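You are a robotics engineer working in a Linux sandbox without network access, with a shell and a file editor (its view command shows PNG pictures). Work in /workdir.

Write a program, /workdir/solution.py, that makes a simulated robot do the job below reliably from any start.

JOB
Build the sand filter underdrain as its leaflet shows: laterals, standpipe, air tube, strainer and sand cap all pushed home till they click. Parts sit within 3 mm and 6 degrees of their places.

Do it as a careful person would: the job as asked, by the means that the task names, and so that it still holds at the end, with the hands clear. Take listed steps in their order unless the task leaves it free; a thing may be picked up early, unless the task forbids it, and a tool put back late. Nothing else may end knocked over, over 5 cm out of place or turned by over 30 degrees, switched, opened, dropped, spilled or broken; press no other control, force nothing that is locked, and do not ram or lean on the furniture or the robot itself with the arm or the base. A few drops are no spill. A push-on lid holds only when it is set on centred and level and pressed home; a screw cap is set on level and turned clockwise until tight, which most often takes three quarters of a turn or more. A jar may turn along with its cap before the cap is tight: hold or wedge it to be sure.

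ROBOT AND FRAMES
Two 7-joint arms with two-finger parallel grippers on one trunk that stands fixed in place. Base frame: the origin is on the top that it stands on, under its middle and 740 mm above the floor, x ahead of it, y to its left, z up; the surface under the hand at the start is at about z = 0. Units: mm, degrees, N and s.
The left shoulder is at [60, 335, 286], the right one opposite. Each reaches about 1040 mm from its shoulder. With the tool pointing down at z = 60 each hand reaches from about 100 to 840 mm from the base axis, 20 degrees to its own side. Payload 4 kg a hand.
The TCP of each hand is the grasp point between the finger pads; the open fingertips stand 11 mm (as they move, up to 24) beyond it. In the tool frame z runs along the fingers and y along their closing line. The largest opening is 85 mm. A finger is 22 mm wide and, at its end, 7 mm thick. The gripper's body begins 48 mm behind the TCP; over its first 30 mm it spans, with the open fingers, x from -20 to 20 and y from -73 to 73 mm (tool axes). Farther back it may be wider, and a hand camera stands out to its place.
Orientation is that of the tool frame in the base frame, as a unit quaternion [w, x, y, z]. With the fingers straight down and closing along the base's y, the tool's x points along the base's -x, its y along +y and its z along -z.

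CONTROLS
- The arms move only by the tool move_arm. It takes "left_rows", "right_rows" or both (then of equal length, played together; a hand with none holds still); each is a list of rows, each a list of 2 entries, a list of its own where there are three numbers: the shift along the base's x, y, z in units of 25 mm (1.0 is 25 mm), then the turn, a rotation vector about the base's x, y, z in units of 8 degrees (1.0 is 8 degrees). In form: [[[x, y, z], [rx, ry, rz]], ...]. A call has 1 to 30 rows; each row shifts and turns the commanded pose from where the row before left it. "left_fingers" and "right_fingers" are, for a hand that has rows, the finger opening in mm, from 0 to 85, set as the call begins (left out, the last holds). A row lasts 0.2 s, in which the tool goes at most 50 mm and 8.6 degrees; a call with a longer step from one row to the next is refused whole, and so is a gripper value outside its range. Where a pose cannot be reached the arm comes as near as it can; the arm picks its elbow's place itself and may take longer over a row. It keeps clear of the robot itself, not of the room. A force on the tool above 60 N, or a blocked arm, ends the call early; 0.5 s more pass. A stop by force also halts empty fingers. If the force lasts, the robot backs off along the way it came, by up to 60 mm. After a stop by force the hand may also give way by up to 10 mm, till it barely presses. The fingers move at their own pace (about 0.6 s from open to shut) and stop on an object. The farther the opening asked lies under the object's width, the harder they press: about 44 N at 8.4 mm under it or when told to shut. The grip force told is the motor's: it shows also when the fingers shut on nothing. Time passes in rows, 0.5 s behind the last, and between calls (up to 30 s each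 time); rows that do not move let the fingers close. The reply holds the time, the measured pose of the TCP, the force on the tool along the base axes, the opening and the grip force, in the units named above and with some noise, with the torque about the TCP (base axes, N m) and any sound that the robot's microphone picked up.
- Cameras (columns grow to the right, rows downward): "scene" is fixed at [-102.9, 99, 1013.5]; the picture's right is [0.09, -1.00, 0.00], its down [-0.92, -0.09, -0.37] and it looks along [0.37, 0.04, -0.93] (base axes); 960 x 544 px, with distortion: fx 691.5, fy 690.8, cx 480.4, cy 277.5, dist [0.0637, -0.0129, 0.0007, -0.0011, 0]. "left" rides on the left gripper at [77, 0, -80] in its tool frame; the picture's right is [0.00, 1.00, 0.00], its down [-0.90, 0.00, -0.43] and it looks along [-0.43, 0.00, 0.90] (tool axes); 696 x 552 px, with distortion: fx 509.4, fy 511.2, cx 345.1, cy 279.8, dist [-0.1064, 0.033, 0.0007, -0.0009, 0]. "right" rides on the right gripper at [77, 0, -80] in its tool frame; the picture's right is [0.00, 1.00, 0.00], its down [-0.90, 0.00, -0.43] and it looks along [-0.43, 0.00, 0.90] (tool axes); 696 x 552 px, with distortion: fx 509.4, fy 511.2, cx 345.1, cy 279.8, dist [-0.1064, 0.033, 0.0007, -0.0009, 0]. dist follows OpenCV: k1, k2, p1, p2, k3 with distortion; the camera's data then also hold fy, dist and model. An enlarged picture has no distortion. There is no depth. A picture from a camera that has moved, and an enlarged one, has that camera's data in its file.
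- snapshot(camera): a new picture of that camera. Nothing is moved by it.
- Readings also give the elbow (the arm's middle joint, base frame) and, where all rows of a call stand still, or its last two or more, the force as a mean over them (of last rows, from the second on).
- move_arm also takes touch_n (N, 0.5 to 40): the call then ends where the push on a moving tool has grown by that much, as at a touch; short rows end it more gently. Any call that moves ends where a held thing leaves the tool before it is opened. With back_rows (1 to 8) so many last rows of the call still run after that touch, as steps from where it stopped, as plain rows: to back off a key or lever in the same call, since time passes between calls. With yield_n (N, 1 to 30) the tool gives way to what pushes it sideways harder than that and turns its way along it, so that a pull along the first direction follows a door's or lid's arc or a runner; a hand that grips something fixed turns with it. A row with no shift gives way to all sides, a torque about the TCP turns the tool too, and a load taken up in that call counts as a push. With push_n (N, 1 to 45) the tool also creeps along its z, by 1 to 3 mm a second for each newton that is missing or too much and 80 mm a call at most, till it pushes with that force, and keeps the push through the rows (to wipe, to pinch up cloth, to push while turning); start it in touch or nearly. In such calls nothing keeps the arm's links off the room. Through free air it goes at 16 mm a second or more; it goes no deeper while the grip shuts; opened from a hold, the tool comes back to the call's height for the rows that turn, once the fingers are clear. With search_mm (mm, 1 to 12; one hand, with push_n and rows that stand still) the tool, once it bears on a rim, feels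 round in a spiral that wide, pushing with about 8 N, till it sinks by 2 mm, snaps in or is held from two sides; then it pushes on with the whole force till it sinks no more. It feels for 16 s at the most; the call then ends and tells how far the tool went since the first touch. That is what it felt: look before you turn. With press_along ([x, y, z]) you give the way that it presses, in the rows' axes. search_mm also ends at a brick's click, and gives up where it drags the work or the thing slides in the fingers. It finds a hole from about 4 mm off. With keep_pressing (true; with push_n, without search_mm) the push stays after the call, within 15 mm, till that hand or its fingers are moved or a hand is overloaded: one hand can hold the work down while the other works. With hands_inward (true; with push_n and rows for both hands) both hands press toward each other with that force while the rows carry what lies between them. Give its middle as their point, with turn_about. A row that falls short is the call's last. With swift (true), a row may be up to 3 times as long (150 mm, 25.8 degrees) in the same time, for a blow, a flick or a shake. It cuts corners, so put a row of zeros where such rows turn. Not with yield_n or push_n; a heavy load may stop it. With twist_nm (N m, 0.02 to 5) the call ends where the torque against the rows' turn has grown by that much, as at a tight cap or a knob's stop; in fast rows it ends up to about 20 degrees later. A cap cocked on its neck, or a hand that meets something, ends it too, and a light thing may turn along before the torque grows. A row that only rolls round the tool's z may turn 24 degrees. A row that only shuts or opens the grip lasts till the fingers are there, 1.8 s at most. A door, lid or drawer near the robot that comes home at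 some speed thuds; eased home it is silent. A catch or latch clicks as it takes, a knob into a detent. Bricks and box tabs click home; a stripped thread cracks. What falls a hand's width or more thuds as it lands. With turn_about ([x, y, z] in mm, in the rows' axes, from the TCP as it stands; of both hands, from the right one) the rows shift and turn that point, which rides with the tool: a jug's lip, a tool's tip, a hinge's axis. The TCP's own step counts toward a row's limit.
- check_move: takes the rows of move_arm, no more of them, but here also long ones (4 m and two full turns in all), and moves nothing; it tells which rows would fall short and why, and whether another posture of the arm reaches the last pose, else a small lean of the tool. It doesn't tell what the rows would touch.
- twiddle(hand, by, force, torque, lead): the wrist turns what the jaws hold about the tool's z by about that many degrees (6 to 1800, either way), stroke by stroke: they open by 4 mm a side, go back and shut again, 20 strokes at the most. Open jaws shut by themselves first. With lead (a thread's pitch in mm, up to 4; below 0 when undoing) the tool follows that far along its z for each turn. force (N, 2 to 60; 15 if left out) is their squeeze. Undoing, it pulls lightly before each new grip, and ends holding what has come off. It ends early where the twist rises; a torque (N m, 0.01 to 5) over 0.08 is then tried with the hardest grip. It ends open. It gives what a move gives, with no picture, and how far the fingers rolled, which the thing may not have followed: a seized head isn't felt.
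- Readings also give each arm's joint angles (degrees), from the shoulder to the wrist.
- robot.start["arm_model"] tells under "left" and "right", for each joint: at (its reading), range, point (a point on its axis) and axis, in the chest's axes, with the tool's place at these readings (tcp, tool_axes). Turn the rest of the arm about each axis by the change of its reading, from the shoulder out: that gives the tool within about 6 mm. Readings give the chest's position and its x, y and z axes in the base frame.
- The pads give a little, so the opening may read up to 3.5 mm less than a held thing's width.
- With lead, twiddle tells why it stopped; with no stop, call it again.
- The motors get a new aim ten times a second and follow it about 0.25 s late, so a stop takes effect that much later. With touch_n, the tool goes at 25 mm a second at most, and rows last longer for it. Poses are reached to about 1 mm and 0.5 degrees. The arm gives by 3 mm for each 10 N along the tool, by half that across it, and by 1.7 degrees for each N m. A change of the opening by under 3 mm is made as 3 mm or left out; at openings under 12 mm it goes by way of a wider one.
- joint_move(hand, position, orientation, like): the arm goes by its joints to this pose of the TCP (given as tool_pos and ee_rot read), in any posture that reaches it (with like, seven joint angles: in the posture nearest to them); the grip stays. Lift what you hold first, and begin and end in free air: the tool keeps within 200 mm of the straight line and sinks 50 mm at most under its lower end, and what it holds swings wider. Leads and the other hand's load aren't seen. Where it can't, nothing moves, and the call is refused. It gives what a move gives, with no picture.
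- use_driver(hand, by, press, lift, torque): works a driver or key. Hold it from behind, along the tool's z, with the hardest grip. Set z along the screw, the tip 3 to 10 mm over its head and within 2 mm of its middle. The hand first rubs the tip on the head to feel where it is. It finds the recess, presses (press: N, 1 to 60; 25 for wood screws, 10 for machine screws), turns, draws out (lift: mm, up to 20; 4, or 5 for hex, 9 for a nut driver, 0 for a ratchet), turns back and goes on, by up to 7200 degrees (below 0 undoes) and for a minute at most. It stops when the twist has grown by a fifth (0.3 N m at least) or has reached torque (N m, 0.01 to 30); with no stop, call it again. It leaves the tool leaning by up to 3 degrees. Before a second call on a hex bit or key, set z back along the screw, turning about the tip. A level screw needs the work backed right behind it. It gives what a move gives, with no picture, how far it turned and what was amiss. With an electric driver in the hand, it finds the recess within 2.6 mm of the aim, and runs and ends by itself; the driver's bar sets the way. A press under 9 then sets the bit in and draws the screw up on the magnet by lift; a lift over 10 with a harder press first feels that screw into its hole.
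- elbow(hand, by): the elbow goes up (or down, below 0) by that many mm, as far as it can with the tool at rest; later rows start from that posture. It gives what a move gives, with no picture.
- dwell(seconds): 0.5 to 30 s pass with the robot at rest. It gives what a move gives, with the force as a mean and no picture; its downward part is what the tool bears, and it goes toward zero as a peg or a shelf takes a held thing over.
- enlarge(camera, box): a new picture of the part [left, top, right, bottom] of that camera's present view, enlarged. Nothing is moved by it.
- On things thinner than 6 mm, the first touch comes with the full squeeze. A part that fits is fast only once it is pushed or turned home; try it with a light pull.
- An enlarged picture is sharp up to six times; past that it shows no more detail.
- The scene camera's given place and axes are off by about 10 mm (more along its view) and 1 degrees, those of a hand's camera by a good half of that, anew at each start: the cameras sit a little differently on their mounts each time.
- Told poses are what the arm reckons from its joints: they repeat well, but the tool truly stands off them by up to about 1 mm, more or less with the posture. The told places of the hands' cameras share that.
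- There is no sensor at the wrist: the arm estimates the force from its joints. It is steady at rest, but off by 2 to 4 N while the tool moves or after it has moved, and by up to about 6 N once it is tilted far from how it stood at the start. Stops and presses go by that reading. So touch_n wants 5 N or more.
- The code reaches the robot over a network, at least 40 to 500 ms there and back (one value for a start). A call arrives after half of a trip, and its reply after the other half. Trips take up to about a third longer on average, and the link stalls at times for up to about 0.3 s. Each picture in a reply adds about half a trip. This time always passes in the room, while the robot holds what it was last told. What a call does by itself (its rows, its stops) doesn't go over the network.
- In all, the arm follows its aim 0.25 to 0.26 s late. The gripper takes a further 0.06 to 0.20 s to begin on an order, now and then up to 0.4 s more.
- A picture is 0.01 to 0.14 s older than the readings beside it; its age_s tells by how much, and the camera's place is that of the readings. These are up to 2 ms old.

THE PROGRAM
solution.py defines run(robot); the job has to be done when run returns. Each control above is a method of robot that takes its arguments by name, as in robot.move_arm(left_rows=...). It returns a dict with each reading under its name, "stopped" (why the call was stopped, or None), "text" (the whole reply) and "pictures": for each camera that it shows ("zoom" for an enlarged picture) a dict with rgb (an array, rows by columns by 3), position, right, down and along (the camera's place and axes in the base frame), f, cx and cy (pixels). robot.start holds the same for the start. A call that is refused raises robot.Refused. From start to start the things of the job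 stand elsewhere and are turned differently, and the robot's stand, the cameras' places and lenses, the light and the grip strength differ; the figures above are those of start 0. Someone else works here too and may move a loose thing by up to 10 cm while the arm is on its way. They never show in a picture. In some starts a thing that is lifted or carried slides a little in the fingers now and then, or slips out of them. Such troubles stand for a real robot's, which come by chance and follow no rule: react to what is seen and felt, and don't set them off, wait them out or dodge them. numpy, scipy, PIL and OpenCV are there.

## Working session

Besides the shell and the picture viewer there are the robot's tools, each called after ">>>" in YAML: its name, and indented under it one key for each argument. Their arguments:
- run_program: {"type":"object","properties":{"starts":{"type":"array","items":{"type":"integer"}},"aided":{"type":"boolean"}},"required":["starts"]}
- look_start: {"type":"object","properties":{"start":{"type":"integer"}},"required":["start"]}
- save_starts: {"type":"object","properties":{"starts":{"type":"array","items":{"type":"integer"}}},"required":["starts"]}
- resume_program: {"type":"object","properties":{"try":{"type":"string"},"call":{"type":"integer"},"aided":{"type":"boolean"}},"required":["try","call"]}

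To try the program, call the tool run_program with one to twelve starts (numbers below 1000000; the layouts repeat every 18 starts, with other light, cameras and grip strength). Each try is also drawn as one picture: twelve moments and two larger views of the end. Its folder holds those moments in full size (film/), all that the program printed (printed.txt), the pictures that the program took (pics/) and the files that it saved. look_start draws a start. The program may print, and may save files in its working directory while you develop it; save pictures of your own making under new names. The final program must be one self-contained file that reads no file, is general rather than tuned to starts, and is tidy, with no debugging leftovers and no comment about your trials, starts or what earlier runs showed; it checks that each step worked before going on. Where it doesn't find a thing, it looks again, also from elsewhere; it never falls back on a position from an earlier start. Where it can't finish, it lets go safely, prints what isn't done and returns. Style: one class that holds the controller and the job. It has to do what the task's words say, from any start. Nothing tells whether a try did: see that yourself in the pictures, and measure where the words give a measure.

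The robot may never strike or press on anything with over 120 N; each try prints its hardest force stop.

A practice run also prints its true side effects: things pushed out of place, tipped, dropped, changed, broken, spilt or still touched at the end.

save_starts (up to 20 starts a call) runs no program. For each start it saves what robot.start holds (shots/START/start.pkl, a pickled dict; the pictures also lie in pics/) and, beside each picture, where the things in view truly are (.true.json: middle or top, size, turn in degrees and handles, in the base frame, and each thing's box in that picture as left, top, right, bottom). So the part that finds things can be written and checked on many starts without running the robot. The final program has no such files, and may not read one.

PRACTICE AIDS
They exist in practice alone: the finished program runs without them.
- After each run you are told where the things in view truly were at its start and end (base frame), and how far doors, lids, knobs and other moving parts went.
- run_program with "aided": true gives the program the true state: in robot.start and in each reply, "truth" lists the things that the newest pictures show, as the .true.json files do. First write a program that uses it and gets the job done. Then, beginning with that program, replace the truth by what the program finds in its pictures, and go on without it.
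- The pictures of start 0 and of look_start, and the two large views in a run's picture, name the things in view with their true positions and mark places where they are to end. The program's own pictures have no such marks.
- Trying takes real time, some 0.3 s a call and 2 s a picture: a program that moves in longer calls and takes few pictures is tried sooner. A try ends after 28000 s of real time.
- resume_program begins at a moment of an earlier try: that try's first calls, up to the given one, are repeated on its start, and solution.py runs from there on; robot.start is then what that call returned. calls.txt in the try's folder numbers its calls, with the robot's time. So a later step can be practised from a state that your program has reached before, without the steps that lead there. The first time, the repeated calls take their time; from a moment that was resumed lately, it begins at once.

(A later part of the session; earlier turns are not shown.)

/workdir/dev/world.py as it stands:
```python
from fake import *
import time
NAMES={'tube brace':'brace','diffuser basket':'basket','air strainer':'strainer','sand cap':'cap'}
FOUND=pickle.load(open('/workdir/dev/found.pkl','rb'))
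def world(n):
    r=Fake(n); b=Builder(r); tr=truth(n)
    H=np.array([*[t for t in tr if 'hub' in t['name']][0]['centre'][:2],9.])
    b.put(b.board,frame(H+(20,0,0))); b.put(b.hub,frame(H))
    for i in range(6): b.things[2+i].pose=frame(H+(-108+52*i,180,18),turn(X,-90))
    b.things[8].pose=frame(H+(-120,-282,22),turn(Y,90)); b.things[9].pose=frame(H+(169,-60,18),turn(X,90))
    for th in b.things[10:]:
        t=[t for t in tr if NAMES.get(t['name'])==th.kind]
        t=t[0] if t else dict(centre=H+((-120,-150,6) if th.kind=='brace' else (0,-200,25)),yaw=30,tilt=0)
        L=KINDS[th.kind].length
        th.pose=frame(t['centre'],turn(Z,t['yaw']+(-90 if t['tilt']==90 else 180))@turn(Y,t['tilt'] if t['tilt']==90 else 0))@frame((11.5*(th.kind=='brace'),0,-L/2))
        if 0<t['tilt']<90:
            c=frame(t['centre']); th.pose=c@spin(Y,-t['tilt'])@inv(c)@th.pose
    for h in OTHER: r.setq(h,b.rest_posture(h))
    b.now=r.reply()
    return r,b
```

```bash
cd /workdir; cat dev/harness.py; cat dev/p6.py; cat dev/p9.py; cat dev/res.sh; ls runs/034_start319 runs/034_start319/dbg | head -60
```

```text
"""practice wrapper: logging, overlays, state dumps"""
import sys,os,time,pickle,traceback,json
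sys.path.insert(0,'/workdir/dev')
import numpy as np, cv2
np.set_printoptions(precision=1,suppress=True,linewidth=200)
class Proxy:
    def __init__(s,robot,log): s.r=robot; s.n=0; s.start=robot.start; s.Refused=robot.Refused; s.log=log; s.truth={}; s.t=0; s.last=None
    def __getattr__(s,name):
        f=getattr(s.r,name)
        def call(**k):
            s.n+=1
            try: rep=f(**k)
            except s.r.Refused as e: s.log(f'  REFUSED {name} {e}'); raise
            s.t=rep.get('time_s',s.t); s.last=rep
            if rep.get('stopped'): s.log('  STOP',name,rep['stopped'].split(';')[0][:130],'at',np.array(rep[(k.get('hand') or ('left' if 'left_rows' in k else 'right'))+'_tool_pos']))
            if rep.get('heard') and rep['heard']!='snap': s.log('  HEARD',rep['heard'])
            for key in rep:
                if 'reach' in key or 'short' in key: s.log('  NOTE',key,str(rep[key])[:120])
            if rep.get('truth') and 'pictures' in rep and rep['pictures']: s.truth=rep['truth']
            return rep
        return call
NAMES={'brace':'tube brace','basket':'diffuser basket','strainer':'air strainer','cap':'sand cap','lateral':'slotted lateral','standpipe':'grey standpipe','air tube':'air tube','hub':'underdrain hub'}
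def go(robot,M,resume=None,setup=None,body=None):
    out=open('log.txt','w')
    def log(*a): print(f'{P.n:4d} {P.t:6.1f}',*a,file=out,flush=True)
    P=Proxy(robot,log); B=M.Builder
    M.print=lambda *a:isinstance(a[-1],ValueError) and log('BUG',traceback.format_exc())
    if resume:
        st=pickle.load(open(resume,'rb')); b=B.__new__(B); b.__dict__.update(st['b']); b.robot=P; P.n=st['n']
        for t in b.things:
            t.parkings=getattr(t,'parkings',0)
            if t.seat is not None and t.kind!='hub': t.seat=min(M.KINDS[t.kind].seats,key=lambda s:np.abs(s-t.seat).sum())
        b.command('dwell',seconds=0.5)
        for h,a in b.arms.items(): a.trail=getattr(a,'trail',[b.joints(h)])
        b.room=M.STAND+[(b.board.pose@l,z) for l,z in M.SURROUNDINGS]
    else: b=B(P)
    os.makedirs('dbg',exist_ok=True); fits=[]
    def short(v):
        if isinstance(v,np.ndarray): return str(v[:3,3]) if v.shape==(4,4) else str(v) if v.size<8 else '..'
        if isinstance(v,M.Record): return getattr(v,'kind',None) or (f'{v.hand} cost {v.cost:.0f} lean {np.degrees(np.arcsin(np.clip(-v.grip[2,2],-1,1))):.0f} q{v.posture.round().astype(int)}' if hasattr(v,'cost') and np.ndim(v.grip)==2 else 'R')
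        if isinstance(v,(float,np.floating)): return f'{v:.1f}'
        return str(v)[:30]
    def wrap(name,after=None,before=True):
        f=getattr(b,name)
        def g(*a,**k):
            if before: log(name,*map(short,a))
            r=f(*a,**k)
            if after: after(r,*a)
            return r
        setattr(b,name,g)
    def true(kind,pose):
        c=M.moved(pose,np.array([[-11.5*(kind=='brace'),0,M.KINDS[kind].length/2]]))[0]
        ts=[t for t in P.truth or [] if t['name']==NAMES[kind] and 'centre' in t]
        if not ts: return ''
        t=min(ts,key=lambda t:M.norm(t['centre']-c)); return f"err {c-t['centre']} tilt {np.degrees(np.arccos(np.clip(pose[2,2],-1,1))):.1f}/{t.get('tilt')}"
    def overlay(tag):
        if not fits: return
        v=fits[-1].view; img=np.ascontiguousarray(v.rgb[:,:,::-1].astype(np.uint8))
        for f in fits:
            if f.view is not v: continue
            for p,k in zip(b.project(v,M.moved(f.pose,f.points)),f.weights/max(f.weights.max(),1e-9)): cv2.circle(img,tuple(np.rint(p*16).astype(int)),14,(0,255,0) if k>0.3 else (0,0,255),-1,cv2.LINE_AA,4)
        cv2.putText(img,f'{P.n} {tag}',(5,20),0,0.6,(0,255,255),2); cv2.imwrite(f'dbg/{P.n:04d}_{tag}.jpg',img); fits.clear()
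    wrap('fit',lambda r,*a:r and fits.append(r),False)
    def settled(r,view,thing,*a):
        fits.clear()
        if r: fits.append(r); log('  settle',thing.kind,f'{r.share:.2f} {r.shown:.2f}',r.pose[:3,3],r.pose[:3,2].round(2),true(thing.kind,r.pose) if thing.kind in NAMES else ''); overlay('settle_'+thing.kind.replace(' ',''))
    wrap('settle',settled,False)
    wrap('snapshot',lambda r,*a:fits.clear(),False)
    wrap('track',lambda r,v:(log('  track',' '.join(f'{f.share:.2f}' for f in fits),'hub',b.hub.pose is not None and b.hub.pose[:3,3],'lost',[t.kind for t in b.things if t.pose is None]),overlay('track')),False)
    views=[]
    mg=b.measure_grip
    def measure_grip(hand,view):
        th=b.arms[hand].load; g0=th.grip.copy(); fits.clear()
        pickle.dump(dict(view=M.Record(**{**vars(view),'rgb':view.rgb.astype(np.uint8)}),tool=b.tool(hand),hand=hand,things=b.things,arms=b.arms,truth=P.truth,now={k:v for k,v in b.now.items() if k not in('pictures','truth')}),open(f'dbg/{P.n:04d}.pkl','wb'))
        try: mg(hand,view)
        finally:
            d=M.between(g0,th.grip); log('  grip',[round(float(f.share),2) for f in fits],'d',d,true(th.kind,b.tool(hand)@th.grip))
            if sys.exc_info()[0]: overlay('gripfail')
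    b.measure_grip=measure_grip
    ms=b.measure_seat
    def measure_seat(th,view):
        p0=b.hub.pose.copy(); k=len(fits); ms(th,view); z=M.frame(M.KINDS[th].seats[0][2,3]*M.Z)
        log('  seat',[round(float(f.share),2) for f in fits[k:]],'d',M.between(p0@z,b.hub.pose@z),true('hub',b.hub.pose)); overlay('align')
    b.measure_seat=measure_seat
    dr=b.drive; rows=b.rows
    def drive(hand,home,axis,depth,limit):
        tr=[]; f0=b.force(hand); load=b.arms[hand].load; tip=load.grip[:,3] if load else np.array([0,0,0,1.]); last=[0]
        def rows2(h,r,**k):
            x=rows(h,r,**k); d=(b.tool(h)-home)[:3]@tip; F=b.force(h)-f0; side=M.norm(d-axis*(d@axis))
            if F@axis>3.5 or last[0]>3.5 or abs(d@axis-depth)<2.6: tr.append(f'{d@axis:.1f}/{F@axis:.0f}({side:.1f},{M.norm(F-axis*(F@axis)):.0f})')
            last[0]=F@axis; return x
        b.rows=rows2
        try: r=dr(hand,home,axis,depth,limit)
        finally: b.rows=rows
        log('  drive',load.kind if load else 'PRESS',f'{np.degrees(np.arctan2(axis[1],axis[0]))%360:.0f}' if axis[2]<.5 else 'v',hand,'CLICK' if b.clicked else 'silent',f'end {r[0]:.1f}/{r[1]:.0f} str {b.strength(hand,b.joints(hand)[None],axis[None])[0]:.0f} :',' '.join(tr)); return r
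    b.drive=drive
    for n in ('get_bearings','fit_part','park','grasp','insert','put_down','press','search_seats'): wrap(n)
    wrap('grasp',lambda r,t,w:log('  lifted w',b.now[w.hand+'_width']),False)
    rec=b.recover
    def recover():
        log('recover')
        try: rec()
        except M.Trouble as e: log('TROUBLE in recover',e); raise
    b.recover=recover
    wrap('hold_hub',lambda r,h,*a:log('  holding F',b.force(h),'at',b.tool(h)[:3,3],b.tool(h)[:3,2],'planned',a[0].tool[:3,3]),False)
    wrap('calibrate',lambda r,h,fs:log('  calib',h,r[:3,3],[round(float(f.share),2) for f in fs],true('hub',r)),False)
    mv=open('moves.txt','w'); st_=b.stride
    def stride(hand,posture,*a):
        try: return st_(hand,posture,*a)
        finally: print(P.n,f'{P.t:.1f}',hand,'want',posture.round().astype(int),'got',b.joints(hand).round().astype(int),b.tool(hand)[:3,3].round().astype(int),b.tool(hand)[:3,2],file=mv,flush=True)
    b.stride=stride
    nm=b.next_move; plain=[k for k in b.__dict__ if not callable(b.__dict__[k]) and k!='robot']
    def next_move():
        pickle.dump(dict(n=P.n,b={k:b.__dict__[k] for k in plain if k!='now'}),open(f'dbg/state_{P.n:04d}.pkl','wb')); log('==== next_move')
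        try: return nm()
        except M.Trouble as e: log('TROUBLE',e); raise
    b.next_move=next_move; b.log=log; b.P=P
    if resume: b.get_bearings=lambda h:None
    if setup: setup(b)
    t0=time.process_time()
    try: (body or B.build)(b)
    except Exception: log(traceback.format_exc()); print('CRASH',traceback.format_exc()[-150:])
    log('END cpu',round(time.process_time()-t0),'undone',[t.kind for t in b.parts if not t.home]); print('END t',P.t)
from world import *
import sys
def state(f,n):
    r,b=world(n); st=pickle.load(open(f,'rb'))['b']; b.__dict__.update(st)
    for t in b.things:
        t.parkings=getattr(t,'parkings',0)
        if t.seat is not None and t.kind!='hub': t.seat=min(M.KINDS[t.kind].seats,key=lambda s:np.abs(s-t.seat).sum())
    return r,b
def why(b,th,grips,play=14):
    sh=KINDS[th.kind]; pen,G=b.tool_poses(grips,sh.width); starts=b.same_poses(th.kind,th.pose); balls=hand_balls(sh.width,play); S=b.solids(th)
    for g in G:
        T=starts@g; T=T[(np.abs(T[:,2,1])<.75)&(T[:,2,2]<.1)]
        if not len(T): continue
        P=np.stack([T@frame(-70*Z),T@frame(-30*Z),T,frame(50*Z)@T],1)
        gaps=distance(S,moved(P,balls[:,:3]),balls[:,3]+20)-balls[:,3]; m=gaps.min((1,2)); k=m.argmax(); st,bl=np.unravel_index(gaps[k].argmin(),gaps[k].shape)
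        j=np.argmin([distance([s],moved(P[k,st],balls[bl,:3][None]),100)[0] for s in S])
        o=f'best {m[k]:5.1f} n{(m>.5).sum()} stage{st} ball{balls[bl].round()} s{j}'
        for h in OTHER:
            i,q=b.postures(h,T[m>.5]) if (m>.5).any() else ([],[])
            o+=f' {h[0]}{len(q)}:'+(f'{b.gaps(h,q,balls[balls[:,3]>20],S,b.rest_posture(OTHER[h])).min(1).max():4.0f}' if len(q) else '    ')
            o+=f'/{len(b.stations(h,P,balls,S,b.rest_posture(OTHER[h]))[0])}'
        print(T[k,:3,2].round(1),T[k,:3,0].round(1),o)
if __name__=='__main__':
    r,b=state('../runs/020_start4/dbg/state_0148.pkl',4); th=b.things[-1]; print(th.pose); sh=KINDS['cap']
    why(b,th,[*sh.grips,*sh.turning_grips])
    r,b=state('../runs/020_start5/dbg/state_0072.pkl',5); th=b.things[-4]; print(th.pose); sh=KINDS['brace']
    why(b,th,[*sh.grips,*sh.turning_grips])
from p6 import *
r,b=state('../runs/029_start231/dbg/state_0535.pkl',15)
th=[t for t in b.parts if t.kind=='lateral' and t.seat is None][0]
t=time.time(); c=b.culprit(th); print(c.kind,time.time()-t)
goals,pen=b.parking_poses(c); print(len(goals),np.sort(pen)[:10])
starts=b.same_poses(c.kind,c.pose)
way=b.choose([b.carries(h,c,starts,goals,False,pen) for h in OTHER]); print(way,time.time()-t)
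for g,p in zip(goals,pen): print(g[:3,3].round(),g[:3,2].round(1),p.round())
#!/bin/bash
# res.sh run call [moves]
cat > /workdir/solution.py <<X
import sys,os
sys.path.insert(0,'/workdir/dev')
import main as M, harness
M.print=lambda *a:None
def body(b):
    if not ${3:-0}: return M.Builder.build(b)
    for _ in range(${3:-0}): b.attempt(b.next_move)
def run(robot):
    harness.go(robot,M,resume='/workdir/runs/$1/dbg/state_$(printf %04d $2).pkl',body=body)
X
runs/034_start319:
calls.txt
dbg
film
film.png
log.txt
moves.txt
pics
printed.txt
solution.py

runs/034_start319/dbg:
0008_settle_board.jpg
0008_settle_hub.jpg
0011_settle_board.jpg
0011_settle_hub.jpg
0050_track.jpg
0051_settle_lateral.jpg
0052_settle_lateral.jpg
0053_settle_lateral.jpg
0054_settle_lateral.jpg
0055_settle_lateral.jpg
0056_settle_lateral.jpg
0057_settle_lateral.jpg
0058_settle_lateral.jpg
0059_settle_lateral.jpg
0060_settle_standpipe.jpg
0061_settle_airtube.jpg
0062_settle_brace.jpg
0063_settle_basket.jpg
0064_settle_strainer.jpg
0065_settle_cap.jpg
0071_settle_basket.jpg
0080.pkl
0090_settle_lateral.jpg
0090_track.jpg
0097_settle_strainer.jpg
0109.pkl
0118_settle_lateral.jpg
0119_settle_lateral.jpg
0119_track.jpg
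0131_settle_lateral.jpg
0162.pkl
0162_align.jpg
0167.pkl
0167_align.jpg
0202_settle_lateral.jpg
0203_settle_lateral.jpg
0203_track.jpg
0211_settle_lateral.jpg
0243.pkl
0243_align.jpg
0248.pkl
0248_align.jpg
0282_settle_lateral.jpg
0283_settle_lateral.jpg
0283_track.jpg
0291_settle_lateral.jpg
0307_settle_lateral.jpg
0308_settle_lateral.jpg
```

```bash
cd /workdir; sed -n '/==== next_move/,$p' runs/034_start319/log.txt | cut -c1-220 | sed -n '1,200p'
```

```text
  46   86.5 ==== next_move
  50   94.0   track 0.73 0.84 hub [269.9 109.4   9. ] lost ['lateral', 'lateral', 'lateral', 'lateral', 'lateral', 'lateral', 'standpipe', 'air tube', 'brace', 'basket', 'strainer', 'cap']
  51   94.0   settle lateral 0.58 1.00 [214.  289.9  26.5] [0. 1. 0.] err [ 0.2 -0.1  0. ] tilt 89.5/90
  52   94.0   settle lateral 0.57 1.00 [318.2 289.4  26.5] [0. 1. 0.] err [ 0.4 -0.6  0. ] tilt 89.6/90
  53   94.0   settle lateral 0.55 1.00 [266.1 289.7  26.5] [0. 1. 0.] err [ 0.4 -0.3 -0. ] tilt 89.5/90
  54   94.0   settle lateral 0.59 1.00 [370.4 289.2  26.6] [0. 1. 0.] err [ 0.5 -0.8  0. ] tilt 89.6/90
  55   94.0   settle lateral 0.55 1.00 [266.1 289.7  26.5] [0. 1. 0.] err [ 0.4 -0.3 -0. ] tilt 89.5/90
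  56   94.0   settle lateral 0.69 0.97 [422.4 288.9  26.6] [0. 1. 0.] err [ 0.6 -1.1  0.1] tilt 89.6/90
  57   94.0   settle lateral 0.54 1.00 [266.1 289.7  26.5] [0. 1. 0.] err [ 0.3 -0.3 -0. ] tilt 89.5/90
  58   94.0   settle lateral 0.63 0.53 [161.6 290.2  26.4] [0. 1. 0.] err [ 0.1  0.2 -0.1] tilt 89.5/90
  59   94.0   settle lateral 0.55 1.00 [266.1 289.7  26.5] [0. 1. 0.] err [ 0.3 -0.3 -0. ] tilt 89.5/90
  60   94.0   settle standpipe 0.71 0.87 [ 148.7 -171.6   30.9] [ 1. -0. -0.] err [-1.3 -0.3 -0.2] tilt 90.0/90
  61   94.0   settle air tube 0.89 1.00 [ 437.4 -183.5   26.6] [0. 1. 0.] err [-1.3 -1.5 -0.1] tilt 89.9/90
  62   94.0   settle brace 0.81 1.00 [207.9 -29.8   8.6] [0. 0. 1.] err [-0.5 -1.  -0.4] tilt 0.0/0
  63   94.0   settle basket 0.85 1.00 [380.3  36.7   8.8] [ 0. -0.  1.] err [-0.7 -1.3 -0.2] tilt 0.1/0
  64   94.0   settle strainer 0.83 1.00 [150.6 148.4  17.1] [-0.9  0.5  0. ] err [-0.7 -0.2  0.1] tilt 89.9/90
  65   94.0   settle cap 0.89 1.00 [ 208.6 -111.9    8.7] [0. 0. 1.] err [-1.4 -0.9 -0.3] tilt 0.0/0
  65   94.0 park basket
  65   94.0 grasp basket right cost -35 lean 90 q[49 35  0 94  0 52 33]
  71  137.5   settle basket 0.82 1.00 [381.3  36.8   8.9] [0. 0. 1.] err [ 0.3 -1.2 -0.1] tilt 0.1/0
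  77  147.2   lifted w 50.3
  77  147.2 put_down right .. ..
  80  150.3   grip [0.79, 0.8] d [ 1.  -0.3  3.9  0.8  0.6 -0. ] err [ 0.7 -0.3  0.3] tilt 0.9/1
  84  157.4 ==== next_move
  90  167.8   settle lateral 0.67 1.00 [370.6 289.   26.4] [0. 1. 0.] err [ 0.8 -1.  -0. ] tilt 89.5/90
  90  167.8   track 0.65 0.64 0.60 0.76 0.95 0.79 0.79 0.79 0.95 hub [270.  109.1   9. ] lost []
  90  167.8 park strainer
  90  167.8 grasp strainer right cost 46 lean -0 q[80 37  0 94  0 49 70]
  97  185.6   settle strainer 0.86 1.00 [150.6 147.   17.4] [-0.9  0.5  0. ] err [ 0.2 -0.7  0.5] tilt 89.9/90
 103  195.0   lifted w 15.6
 103  195.0 put_down right .. ..
 109  207.3   grip [0.77, 0.76] d [0.6 0.5 0.1 0.  0.2 0.2] err [ 0.6 -1.2  0.5] tilt 89.5/90
 113  214.7 ==== next_move
 118  220.0   settle lateral 0.57 1.00 [318.7 289.   26.5] [0. 1. 0.] err [ 0.8 -1.  -0. ] tilt 89.5/90
 119  220.0   settle lateral 0.65 1.00 [370.7 288.8  26.5] [0. 1. 0.] err [ 0.9 -1.3 -0.1] tilt 89.6/90
 119  220.0   track 0.67 0.67 0.61 0.73 0.95 0.74 0.79 0.84 0.89 hub [270.1 108.9   9. ] lost []
 119  220.0 fit_part lateral
 119  220.0 grasp lateral left cost 118 lean 45 q[-76  44 -29 123 -10  52 147]
 131  245.4   settle lateral 0.71 0.99 [265.6 290.5  27.4] [-0.  1.  0.] err [-0.5  0.5  0.5] tilt 89.9/90
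 137  254.4   lifted w 24.6
 160  286.7   holding F [ 1.6 -0.8 35.9] at [271.5 109.4 102.4] [-0.  0. -1.] planned [270.1 108.9 103. ]
 160  286.7 insert left [26. 15. 30.]
 162  287.9   grip [0.59, 0.59] d [ 1.   1.   0.2 -0.2  0.   0.2] err [-0.6  0.1  0.9] tilt 89.8/90
 162  287.9   seat [0.79] d [-0.5  1.3  0.   0.1 -0.   0.4] err [-0.5  0.2  0. ] tilt 0.1/0
 167  293.9   grip [0.63, 0.63] d [ 0.2  0.4  0.4 -0.   0.   0. ] err [-0.7  0.1  0.2] tilt 89.7/90
 167  293.9   seat [0.88] d [-0.3  0.1  0.1 -0.1  0.2  0. ] err [-0.8  0.3  0.2] tilt 0.2/0
 186  316.0   drive lateral 30 left CLICK end -0.5/25 str 56 : 16.5/0(1.1,1) 13.7/1(0.6,0) 11.5/1(0.2,1) 1.2/6(0.1,1) 1.1/9(0.1,2) 1.1/12(0.1,2) 1.0/17(0.2,4) 0.9/20(0.2,5) 0.7/24(0.1,5) -0.5/25(0.3,7) -0.5/3(0.2,0)
 189  320.2   STOP move_arm stopped in row 4 (right hand): the held thing left the tool at [269.7 108.3 104.6]
 190  322.3 ==== next_move
 202  343.7   settle lateral 0.60 1.00 [315.  289.8  26.6] [-0.  1.  0.] err [-3.2 -0.2 -0.1] tilt 89.7/90
 203  343.7   settle lateral 0.58 1.00 [367.  289.8  26.5] [-0.  1.  0.] err [-3.2 -0.2 -0.2] tilt 89.7/90
 203  343.7   track 0.60 0.89 0.74 0.97 0.74 0.80 0.94 hub [267.4 109.5   9. ] lost []
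 203  343.7 fit_part lateral
 203  343.7 grasp lateral left cost 155 lean 45 q[-93  43 -30 131   1  51 151]
 211  360.7   settle lateral 0.73 0.98 [161.3 290.3  27.3] [-0.  1.  0.] err [-0.8  0.3  0.4] tilt 89.9/90
 217  370.1   lifted w 24.6
 241  402.3   holding F [-1.3 -0.9 35.1] at [267.9 109.9 102.5] [-0.  0. -1.] planned [267.4 109.5 103. ]
 241  402.3 insert left [ 0. 30. 30.]
 243  403.5   grip [0.66, 0.66] d [ 0.4  0.9  0.4 -0.  -0.2  0. ] err [-0.6  0.4  0. ] tilt 90.6/91
 243  403.5   seat [0.8] d [ 1.3  0.2 -0.5  0.1  0.1  0.3] err [-0.3 -0.3 -0.5] tilt 0.1/0
 248  409.8   grip [0.6, 0.6] d [ 0.  -0.3  0.2 -0.   0.1  0. ] err [-0.6  0.1  0.5] tilt 90.0/90
 248  409.8   seat [0.83] d [ 0.5  0.2  0.2 -0.2 -0.1  0.1] err [-0.8 -0.  -0.3] tilt 0.1/0
 267  431.6   drive lateral 90 left CLICK end -0.7/37 str 59 : 14.6/1(0.4,0) 12.0/0(0.5,0) 1.4/5(0.1,2) 1.3/10(0.3,3) 1.2/17(0.3,6) 1.1/23(0.3,6) 0.9/31(0.3,8) 0.2/33(0.5,7) -0.7/37(0.5,9) -0.7/0(0.4,3)
 271  438.3 ==== next_move
 282  456.8   settle lateral 0.61 1.00 [315.4 289.9  26.4] [-0.  1.  0.] err [-2.8  0.9 -0.2] tilt 89.7/90
 283  456.8   settle lateral 0.60 1.00 [367.4 289.9  26.4] [-0.  1.  0.] err [-2.8  0.9 -0.3] tilt 89.7/90
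 283  456.8   track 0.61 0.76 0.97 0.73 0.82 0.93 hub [268.1 109.    9. ] lost []
 283  456.8 fit_part lateral
 283  456.8 grasp lateral left cost 154 lean 45 q[ -23   54   60  130  -44   82 -148]
 291  473.5   settle lateral 0.75 0.99 [213.6 290.   27.3] [-0.  1.  0.] err [-0.5  1.   0.4] tilt 89.9/90
 296  482.5   lifted w 24.6
 298  486.0   STOP joint_move stopped (left hand): the held thing left the tool at [249.4 331.5 102.5]
 298  486.0 TROUBLE the left arm was stopped on its way: stopped (left hand): the held thing left the tool; the commanded pose is now the measured one
 298  486.0 recover
 301  489.7 ==== next_move
 307  498.5   settle lateral 0.57 1.00 [315.5 290.   26.4] [-0.  1.  0.] err [-2.7  1.  -0.3] tilt 89.7/90
 308  498.5   settle lateral 0.59 0.97 [367.4 289.9  26.4] [-0.  1.  0.] err [-2.7  0.9 -0.3] tilt 89.7/90
 308  498.5   track 0.62 0.77 0.97 0.76 0.81 0.92 hub [268.3 109.3   9. ] lost ['lateral']
 309  498.5   settle lateral 0.57 0.89 [241.3 245.   20.2] [0.3 1.  0.1] err [-2.6  0.4 -1.4] tilt 85.0/85
 309  498.5 fit_part lateral
 309  498.5 grasp lateral right cost 247 lean -0 q[  83   53   25   63  -22   63 -165]
 323  528.3   settle lateral 0.58 0.94 [243.8 244.1  20.4] [0.3 1.  0.1] err [ 0.  -0.7 -0.9] tilt 84.7/85
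 329  538.1   lifted w 25.0
 332  545.2 insert right [-26.  15.  30.]
 334  546.4   grip [0.62, 0.62] d [ 0.   0.7 -1.3  0.   0.6  0. ] err [ 0.6 -0.9  0. ] tilt 89.9/90
 334  546.4   seat [0.83] d [ 2.  -1.5 -0.3  0.1  0.1 -1.6] err [ 0.2 -1.1 -0.3] tilt 0.1/0
 339  552.6   grip [0.7, 0.7] d [-0.4  0.2 -0.1 -0.  -0.4  0.1] err [-0.1 -0.5  1.1] tilt 89.6/90
 339  552.6   seat [0.74] d [-0.3 -0.   0.1 -0.  -0.  -0.1] err [-0.1 -1.2 -0.2] tilt 0.1/0
 354  569.7   drive lateral 148 right silent end 1.1/9 str 49 : 14.7/2(0.7,1) 12.4/1(1.0,1) 1.6/5(0.1,2) 1.5/7(0.3,2) 1.3/9(0.3,1) 1.5/3(0.9,1)
 356  572.7 ==== next_move
 361  578.1   settle lateral 0.62 1.00 [370.2 288.5  26.3] [0. 1. 0.] err [ 0.4 -0.5 -0.2] tilt 89.5/90
 361  578.1   track 0.64 0.75 0.95 0.79 0.77 0.85 0.91 hub [270.2 108.4   9. ] lost []
 361  578.1 press lateral
 399  640.4   holding F [-3.6 -5.7 38.4] at [269.7 107.7 102.8] [ 0. -0. -1.] planned [270.2 108.4 103. ]
 401  641.6   seat [] d [0. 0. 0. 0. 0. 0.] err [ 0.2 -0.6  0. ] tilt 0.0/0
 412  655.9   drive PRESS 148 left CLICK end 0.0/19 str 59 : 2.0/4(0.2,1) 1.4/10(0.4,1) 0.8/13(0.7,1) 0.0/19(1.4,5) 0.4/-0(1.1,0)
 416  663.4 ==== next_move
 430  685.3   settle lateral 0.61 1.00 [315.7 290.7  26.4] [-0.  1.  0.] err [-2.4  0.7 -0.2] tilt 89.6/90
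 431  685.3   settle lateral 0.59 0.99 [367.7 290.7  26.3] [-0.  1.  0.] err [-2.4  0.7 -0.3] tilt 89.6/90
 432  685.3   settle lateral 0.66 0.97 [419.6 290.5  26.6] [-0.  1.  0.] err [-2.5  0.5 -0.1] tilt 89.7/90
 432  685.3   track 0.75 0.97 0.74 0.82 0.82 0.92 hub [269. 110.   9.] lost []
 432  685.3 fit_part lateral
 432  685.3 grasp lateral left cost 146 lean 45 q[ -12   56   58  119  -53   91 -163]
 440  701.3   settle lateral 0.69 1.00 [317.9 290.4  27.1] [-0.  1.  0.] err [-0.2  0.4  0.1] tilt 90.0/90
 446  710.3   lifted w 24.6
 471  745.1   holding F [-18.8   4.1  25.3] at [255.5 112.4  95.7] [-0.  0. -1.] planned [269. 110. 103.]
 471  745.1 insert left [ -0. -30.  30.]
 473  746.3   grip [0.33, 0.26] d [0. 0. 0. 0. 0. 0.] err [ 0.3 -1.2 11.4] tilt 89.9/104
 473  746.3 TROUBLE the lateral is not to be made out in the fingers
 473  746.3 recover
 481  761.5 put_down left .. ..
 486  776.9   STOP joint_move stopped (left hand): the held thing left the tool at [353.5 286.8 182.8]
 486  776.9   HEARD thud
 486  776.9 TROUBLE in recover the left arm was stopped on its way: stopped (left hand): the held thing left the tool; the commanded pose is now the measured one
 486  776.9 recover
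 489  780.3 ==== next_move
 495  787.6   settle lateral 0.61 0.99 [367.6 290.   26.2] [-0.  1.  0.] err [-2.5 -0.  -0.5] tilt 89.7/90
 496  787.6   settle lateral 0.66 0.97 [419.5 289.8  26.5] [-0.  1.  0.] err [-2.6 -0.2 -0.3] tilt 89.8/90
 496  787.6   track 0.74 0.97 0.74 0.81 0.94 hub [268.1 109.6   9. ] lost ['lateral']
 497  787.6   settle lateral 0.65 0.93 [276.1 268.   29.5] [-0.3  1.  -0.1] err [-3.2  1.5 -2.7] tilt 94.8/96
 497  787.6 fit_part lateral
 497  787.6 park lateral
 497  787.6 grasp lateral right cost 148 lean -15 q[70 55  0 56 -7 61 38]
 508  809.2   settle lateral 0.79 1.00 [278.8 266.3  33.6] [-0.3  1.  -0.1] err [-0.1 -0.2  0. ] tilt 96.1/96
 514  818.6   lifted w 24.6
 514  818.6 put_down right .. ..
 518  826.2   grip [] d [0. 0. 0. 0. 0. 0.] err [ 0.5 -0.7 -0.2] tilt 90.3/90
 522  833.3 ==== next_move
 529  848.6   settle lateral 0.63 0.99 [370.8 289.   26.1] [0. 1. 0.] err [ 0.9 -1.  -0.3] tilt 89.4/90
 529  848.6   track 0.67 0.73 0.96 0.78 0.78 0.89 0.91 hub [269.7 109.    9. ] lost []
 529  848.6 fit_part lateral
 529  848.6 grasp lateral left cost 134 lean 35 q[-38  35   0 116 -33  56 153]
 541  873.0   settle lateral 0.74 0.99 [369.9 290.2  27. ] [-0.  1.  0.] err [-0.2  0.2  0.4] tilt 89.6/90
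 547  882.4   lifted w 24.6
 548  884.5   STOP joint_move stopped (left hand): the held thing left the tool at [368.  255.8 110.9]
 548  884.5 TROUBLE the left arm was stopped on its way: stopped (left hand): the held thing left the tool; the commanded pose is now the measured one
 548  884.5 recover
 551  888.2 ==== next_move
 557  900.6   settle lateral 0.29 1.00 [454.3 240.3  32.3] [-1.   0.1 -0.1] err [ 5.7 24.3  4.5] tilt 95.3/91
 557  900.6   track 0.64 0.74 0.97 0.72 0.80 0.93 hub [268.1 109.8   9. ] lost ['lateral', 'lateral']
 558  900.6   settle lateral 0.62 1.00 [446.1 217.   22.6] [-1.  0.  0.] err [-2.9 -0.5  0.7] tilt 90.0/91
 559  900.6   settle lateral 0.36 1.00 [472.5  94.4  33.5] [-0.1  1.   0.3] err [ 79.5 -65.1  27.8] tilt 74.7/91
 560  900.6   settle lateral 0.40 0.62 [394.8 208.1  23. ] [-0.9 -0.5  0. ] err [-20.8  -9.3 -11. ] tilt 90.0/76
 561  900.6   settle lateral 0.37 0.63 [396.2 209.   23. ] [-0.9 -0.5 -0. ] err [-19.3  -8.5 -11. ] tilt 90.0/76
 562  900.6   settle lateral 0.37 1.00 [472.5  94.3  34.3] [-0.1  1.   0.2] err [ 80.5 -64.4  25.7] tilt 77.6/91
 565  913.5   track 0.92 0.70 0.67 0.78 0.96 0.85 0.80 0.94 hub [268.6 109.9   9. ] lost ['lateral']
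 566  913.5   settle lateral 0.77 1.00 [304.8 161.8  19.1] [0.9 0.4 0.2] err [-2.3  0.4  0.4] tilt 75.7/76
 566  913.5 fit_part lateral
 566  913.5 park lateral
 566  913.5 grasp lateral left cost 135 lean 30 q[-32  36   0 110 -31  56 -36]
 574  931.8   settle lateral 0.59 0.98 [422.  289.8  27.7] [-0.  1. -0.] err [-0.1 -0.2  0.2] tilt 90.5/90
 580  942.4   lifted w 24.6
 580  942.4 put_down left .. ..
 584  947.3   grip [0.53, 0.53] d [-0.8 -0.4  0.5  0.   0.2  0. ] err [-1.   0.5  0.2] tilt 89.9/90
 588  954.7 ==== next_move
 593  961.5   track 0.92 0.61 0.71 0.63 0.79 0.75 0.97 0.73 0.81 0.95 hub [268.  109.9   9. ] lost []
 593  961.5 fit_part lateral
 593  961.5 park lateral
 593  961.5 TROUBLE the lateral cannot be reached
 593  961.5 recover
 595  968.6 ==== next_move
 599  970.8   settle lateral 0.53 1.00 [303.7 162.6  19.1] [0.9 0.4 0.2] err [-3.   0.5  0.3] tilt 75.8/76
 599  970.8   track 0.79 0.76 0.97 0.74 0.81 0.94 hub [268.  109.9   9. ] lost []
 599  970.8 fit_part lateral
 599  970.8 park lateral
 599  970.8 TROUBLE the lateral cannot be reached
 599  970.8 recover
 601  978.7 ==== next_move
 604  980.9   track 0.92 0.62 0.71 0.62 0.79 0.75 0.96 0.73 0.81 0.94 hub [268.  109.9   9. ] lost []
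 604  980.9 fit_part lateral
 604  980.9 park lateral
 604  980.9 TROUBLE the lateral cannot be reached
 604  980.9 recover
 606  988.1 ==== next_move
 609  990.3   track 0.91 0.62 0.72 0.61 0.79 0.75 0.97 0.73 0.81 0.93 hub [268.  109.9   9. ] lost []
 609  990.3 fit_part lateral
 609  990.3 park lateral
 609  990.3 TROUBLE the lateral cannot be reached
 609  990.3 recover
 611  997.4 ==== next_move
 614  999.5   track 0.91 0.62 0.71 0.60 0.79 0.76 0.97 0.74 0.81 0.93 hub [268.  109.9   9. ] lost []
 614  999.5 fit_part lateral
 614  999.5 park lateral
 614  999.5 TROUBLE the lateral cannot be reached
 614  999.5 recover
 616 1006.5 ==== next_move
 619 1008.7   track 0.91 0.62 0.71 0.61 0.79 0.75 0.96 0.74 0.81 0.94 hub [268.  109.9   9. ] lost []
 619 1008.7 fit_part lateral
 619 1008.7 park lateral
 619 1008.7 TROUBLE the lateral cannot be reached
 619 1008.7 recover
 625 1023.3 END cpu 117 undone ['lateral', 'lateral', 'lateral', 'standpipe', 'air tube', 'brace', 'basket', 'strainer', 'cap']
```

View /workdir/runs/034_start319/film.png

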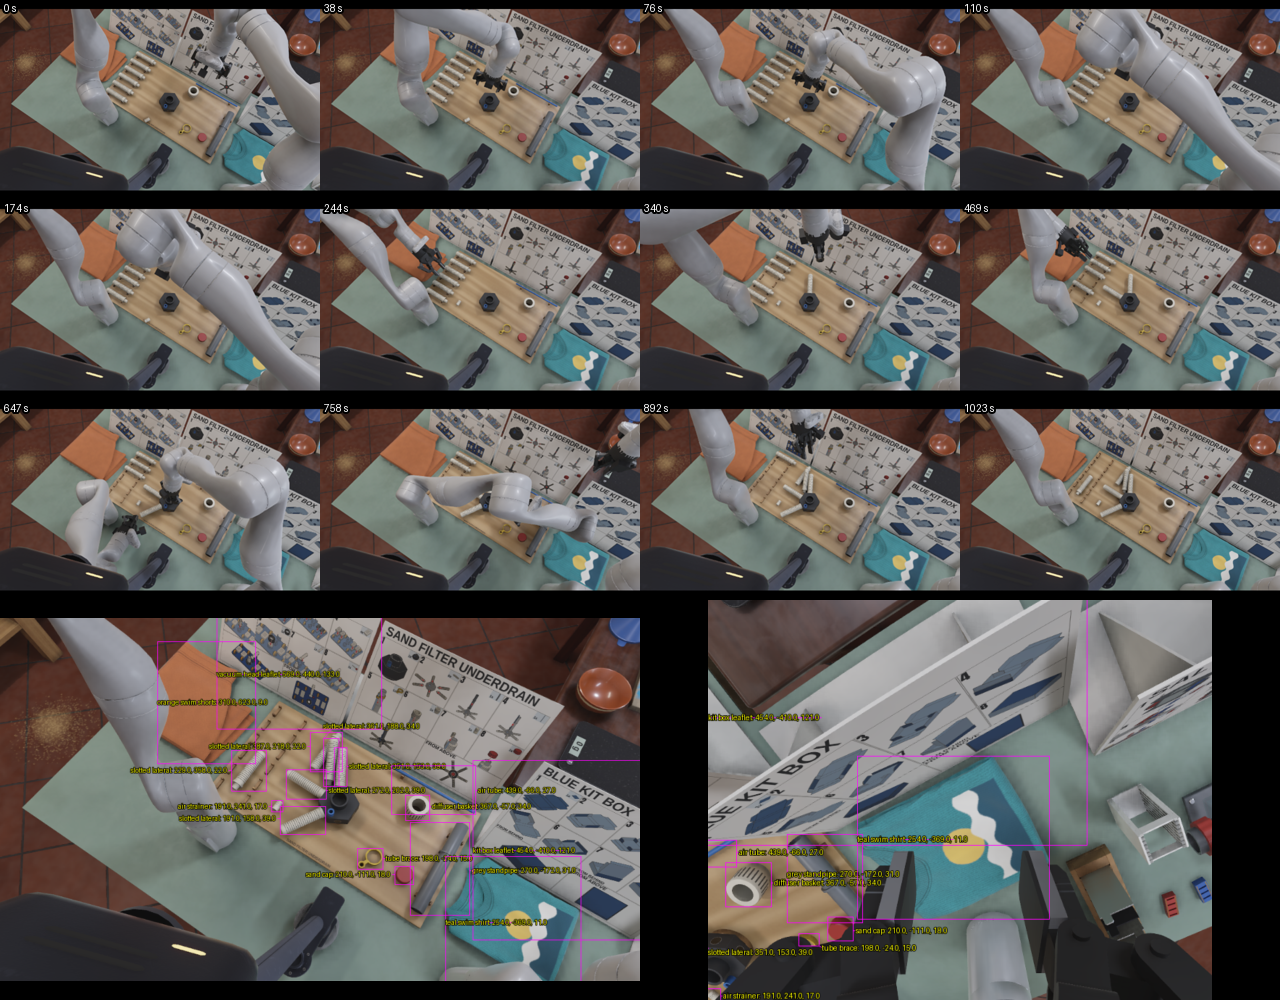

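```bash
cd /workdir; sed -n '445,475p' runs/034_start319/calls.txt | cut -c1-330; grep -E '^(44[7-9]|45[0-9]|46[0-9]) ' runs/034_start319/moves.txt; ls runs/034_start319/dbg | sed -n '60,130p' | tr '\n' ' '
```

```text
445 708.6 s move_arm
446 710.3 s move_arm
447 712.2 s joint_move
448 714.0 s joint_move
449 715.8 s joint_move
450 717.5 s joint_move
451 719.0 s joint_move
452 719.9 s move_arm
453 721.9 s joint_move
454 723.9 s joint_move
455 725.7 s joint_move
456 728.2 s move_arm
457 729.4 s dwell
458 730.3 s move_arm
459 731.4 s move_arm
460 732.5 s move_arm
461 733.6 s move_arm
462 734.7 s move_arm
463 735.8 s move_arm
464 736.9 s move_arm
465 738.0 s move_arm
466 739.1 s move_arm
467 740.2 s move_arm
468 741.2 s move_arm
469 742.4 s move_arm
470 743.5 s move_arm
471 745.1 s move_arm
472 746.3 s dwell
473 746.5 s snapshot
474 747.9 s dwell
475 750.2 s move_arm
447 712.2 left want [  13   52   49  112  -41   91 -162] got [  13   52   48  112  -40   91 -163] [308 294 111] [-0.5 -0.6 -0.7]
448 714.0 left want [  32   50   41   98  -26   94 -160] got [  32   50   41   98  -26   94 -160] [318 245 134] [-0.7 -0.1 -0.7]
449 715.8 left want [  51   49   33   84  -11   97 -158] got [  52   49   35   84  -11   98 -157] [343 165 164] [-0.6  0.4 -0.7]
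450 717.5 left want [  71   47   25   70    4  101 -156] got [  71   47   26   70    4  100 -156] [341  34 210] [-0.1  0.7 -0.7]
451 719.0 left want [  82   59   24   74    1   90 -150] got [  83   59   24   74    1   90 -150] [264 -11  89] [ 0.   0.7 -0.7]
453 721.9 right want [  3  21 -12  79   8  82  -6] got [  3  21 -13  78   8  83  -6] [ 504 -258  324] [-0.  -0.1 -1. ]
454 723.9 right want [ 27  28 -25  83  16  72  -4] got [ 28  28 -25  82  15  72  -4] [422 -11 251] [ 0. -0. -1.]
455 725.7 right want [ 44  38 -32  91  23  58  -4] got [ 45  37 -31  91  22  58  -3] [269 111 148] [-0. -0. -1.]
0432_settle_lateral.jpg 0432_track.jpg 0440_settle_lateral.jpg 0473.pkl 0473_gripfail.jpg 0495_settle_lateral.jpg 0496_settle_lateral.jpg 0496_track.jpg 0497_settle_lateral.jpg 0508_settle_lateral.jpg 0518.pkl 0529_settle_lateral.jpg 0529_track.jpg 0541_settle_lateral.jpg 0557_settle_lateral.jpg 0557_track.jpg 0558_settle_lateral.jpg 0559_settle_lateral.jpg 0560_settle_lateral.jpg 0561_settle_lateral.jpg 0562_settle_lateral.jpg 0565_track.jpg 0566_settle_lateral.jpg 0574_settle_lateral.jpg 0584.pkl 0593_track.jpg 0599_settle_lateral.jpg 0599_track.jpg 0604_track.jpg 0609_track.jpg 0614_track.jpg 0619_track.jpg state_0046.pkl state_0084.pkl state_0113.pkl state_0190.pkl state_0271.pkl state_0301.pkl state_0356.pkl state_0416.pkl state_0489.pkl state_0522.pkl state_0551.pkl state_0588.pkl state_0595.pkl state_0601.pkl state_0606.pkl state_0611.pkl state_0616.pkl 
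```

```bash
cd /workdir; sed -n '/^ 518/,$p' runs/034_start310/log.txt | cut -c1-220; ls runs/034_start310/dbg | tail -50 | tr '\n' ' '
```

```text
 518  751.6 ==== next_move
 530  775.8   settle lateral 0.64 0.92 [421.1 290.1  26.3] [0. 1. 0.] err [-0.6  0.1  0. ] tilt 89.3/90
 531  775.8   settle lateral 0.57 0.94 [369.1 290.6  26.1] [0. 1. 0.] err [-0.6  0.6 -0.1] tilt 89.2/90
 531  775.8   track 0.71 0.93 0.72 0.79 0.73 0.89 hub [268.6 109.8   9. ] lost []
 531  775.8 fit_part lateral
 531  775.8 grasp lateral left cost 167 lean 25 q[-30  28   0 121 -30  47 144]
 539  793.1   settle lateral 0.70 1.00 [368.8 289.2  27. ] [0. 1. 0.] err [-0.9 -0.8  0.6] tilt 89.5/90
 545  801.2   lifted w 24.4
 573  847.6   holding F [ 0.5  6.4 38. ] at [271.3 111.6 104.2] [-0.5  0.  -0.9] planned [271.  109.8 104.9]
 573  847.6 insert left [-26. -15.  30.]
 575  848.7   grip [0.2, 0.31] d [0. 0. 0. 0. 0. 0.] err [-25.5 -13.7   0.3] tilt 89.4/96
 575  848.7 TROUBLE the lateral is not to be made out in the fingers
 575  848.7 recover
 582  861.1 put_down left .. ..
 590  880.3   grip [0.18, 0.3] d [0. 0. 0. 0. 0. 0.] err [ 0.3 28.1  0.4] tilt 89.6/96
 594  887.0 ==== next_move
 600  898.6   settle lateral 0.62 0.92 [421.  289.7  26.2] [0. 1. 0.] err [-0.7 -0.4 -0. ] tilt 89.3/90
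 601  898.6   settle lateral 0.20 1.00 [364.7 282.9  32.7] [-0.1  0.9  0.5] err [-9.4 15.  33.7] tilt 63.2/96
 601  898.6   track 0.71 0.93 0.68 0.78 0.72 0.91 hub [268.5 109.7   9. ] lost ['lateral']
 602  898.6   settle lateral 0.58 0.99 [367.9 262.6  31.3] [ 0.   1.  -0.1] err [-1.   1.4 -1.1] tilt 95.0/96
 602  898.6 fit_part lateral
 602  898.6 grasp lateral right cost 209 lean -15 q[  62   60    0   46   -5   65 -151]
 612  920.6   settle lateral 0.67 1.00 [369.4 262.6  31.9] [ 0.   1.  -0.1] err [ 0.4  1.3 -0.9] tilt 95.4/96
 619  929.5 TROUBLE the lateral sits askew in the fingers
 619  929.5 recover
 622  933.4 ==== next_move
 626  939.5   track 0.66 0.63 0.69 0.64 0.79 0.97 0.75 0.88 0.72 0.94 hub [270.1 109.7   9. ] lost []
 626  939.5 fit_part lateral
 626  939.5 grasp lateral left cost 263 lean -15 q[-21  28 -44 126  42  45  37]
 637  956.4   settle lateral 0.53 1.00 [367.6 261.2  32.5] [ 0.   1.  -0.1] err [-1.2 -1.  -0.3] tilt 95.3/96
 644  965.8 TROUBLE the lateral sits askew in the fingers
 644  965.8 recover
 647  969.7 ==== next_move
 653  976.0   settle lateral 0.62 0.92 [420.8 289.7  26.3] [0. 1. 0.] err [-0.9 -0.3 -0. ] tilt 89.3/90
 654  976.0   settle lateral 0.57 1.00 [367.5 262.2  32.4] [ 0.   1.  -0.1] err [-1.4 -0.  -0.2] tilt 95.1/96
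 654  976.0   track 0.73 0.93 0.70 0.79 0.75 0.88 hub [268.6 109.8   9. ] lost []
 654  976.0 fit_part lateral
 654  976.0 grasp lateral right cost 298 lean -15 q[  83   72   75   47  -74   86 -128]
 665  995.1   settle lateral 0.67 1.00 [369.3 262.4  32.7] [ 0.   1.  -0.1] err [ 0.4  0.2 -0.2] tilt 95.5/96
 672 1003.9 TROUBLE the lateral sits askew in the fingers
 672 1003.9 recover
 675 1007.8 ==== next_move
 680 1016.0   track 0.70 0.65 0.69 0.63 0.81 0.97 0.74 0.88 0.71 0.93 hub [270.1 109.8   9. ] lost []
 680 1016.0 fit_part lateral
 680 1016.0 grasp lateral right cost 307 lean -15 q[ 70  61  22  44 154 -69  38]
 690 1032.0   settle lateral 0.67 1.00 [369.  262.3  32.2] [ 0.   1.  -0.1] err [ 0.1  0.  -0.7] tilt 95.5/96
 697 1041.3 TROUBLE the lateral sits askew in the fingers
 697 1041.3 recover
 700 1045.2 ==== next_move
 708 1059.2   track 0.68 0.63 0.68 0.65 0.80 0.97 0.75 0.90 0.75 0.93 hub [270.3 109.8   9. ] lost []
 708 1059.2 fit_part lateral
 708 1059.2 grasp lateral left cost 322 lean -15 q[ 64  41  78 129 -43  48 132]
 722 1080.6   settle lateral 0.52 1.00 [367.7 261.2  32.4] [ 0.   1.  -0.1] err [-1.  -1.1 -0.4] tilt 95.3/96
 729 1090.2 TROUBLE the lateral sits askew in the fingers
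 729 1090.2 recover
 737 1103.3 END cpu 90 undone ['lateral', 'lateral', 'standpipe', 'air tube', 'brace', 'basket', 'strainer', 'cap']
0413.pkl 0413_align.jpg 0417.pkl 0417_align.jpg 0448_settle_lateral.jpg 0449_settle_lateral.jpg 0450_settle_lateral.jpg 0450_track.jpg 0459_settle_lateral.jpg 0492.pkl 0492_align.jpg 0497.pkl 0497_align.jpg 0530_settle_lateral.jpg 0531_settle_lateral.jpg 0531_track.jpg 0539_settle_lateral.jpg 0575.pkl 0575_gripfail.jpg 0590.pkl 0590_gripfail.jpg 0600_settle_lateral.jpg 0601_settle_lateral.jpg 0601_track.jpg 0602_settle_lateral.jpg 0612_settle_lateral.jpg 0626_track.jpg 0637_settle_lateral.jpg 0653_settle_lateral.jpg 0654_settle_lateral.jpg 0654_track.jpg 0665_settle_lateral.jpg 0680_track.jpg 0690_settle_lateral.jpg 0708_track.jpg 0722_settle_lateral.jpg state_0050.pkl state_0087.pkl state_0119.pkl state_0155.pkl state_0182.pkl state_0269.pkl state_0351.pkl state_0439.pkl state_0518.pkl state_0594.pkl state_0622.pkl state_0647.pkl state_0675.pkl state_0700.pkl 
```

View /workdir/runs/034_start319/dbg/0473_gripfail.jpg

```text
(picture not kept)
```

View /workdir/runs/034_start310/dbg/0612_settle_lateral.jpg

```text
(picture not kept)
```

View /workdir/runs/034_start310/dbg/0575_gripfail.jpg

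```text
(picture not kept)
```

```bash
cd /workdir; ls runs/034_start310/pics | tail -20; ls runs/034_start310/film; ls runs/034_start319/film; grep -n "holding F" runs/03[0-4]*/log.txt | awk '{print}' | python3 -c "
import sys,re,numpy as np
for l in sys.stdin:
    m=re.findall(r'\[([^\]]*)\]',l)
    F,at,z,pl=[np.array(x.split(),float) for x in m[:4]]
    d=at-pl
    if np.hypot(*d[:2])>2.5 or F[2]<33: print(l.split(':')[0],l.split()[1:3],F,d.round(1),z)
"; grep -c "holding F" runs/03[0-4]*/log.txt | awk -F: '{s+=$2} END{print s}'
```

```text
707_zoom.json
707_zoom.png
708_zoom.json
708_zoom.png
718_right.json
718_right.png
719_zoom.json
719_zoom.png
734_right.json
734_right.png
744_right.json
744_right.png
745_zoom.json
745_zoom.png
763_right.json
763_right.png
777_left.json
777_left.png
778_zoom.json
778_zoom.png
00_0s.png
01_38s.png
02_76s.png
03_123s.png
04_194s.png
05_271s.png
06_377s.png
07_516s.png
08_708s.png
09_829s.png
10_969s.png
11_1103s.png
00_0s.png
01_38s.png
02_76s.png
03_110s.png
04_174s.png
05_244s.png
06_340s.png
07_469s.png
08_647s.png
09_758s.png
10_892s.png
11_1023s.png
runs/031_start232/log.txt ['391', '598.8'] [-1.6  3.  24.6] [ 0.   1.1 -0.5] [ 0.  0. -1.]
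runs/034_start308/log.txt ['134', '219.1'] [ 5.  -2.  17.6] [1.1 0.7 0.2] [ 0.  0. -1.]
runs/034_start310/log.txt ['411', '615.2'] [ 3.1  1.3 26.8] [ 0.6  0.9 -0.4] [-0.3  0.  -1. ]
runs/034_start319/log.txt ['471', '745.1'] [-18.8   4.1  25.3] [-13.5   2.4  -7.3] [-0.  0. -1.]
22
```

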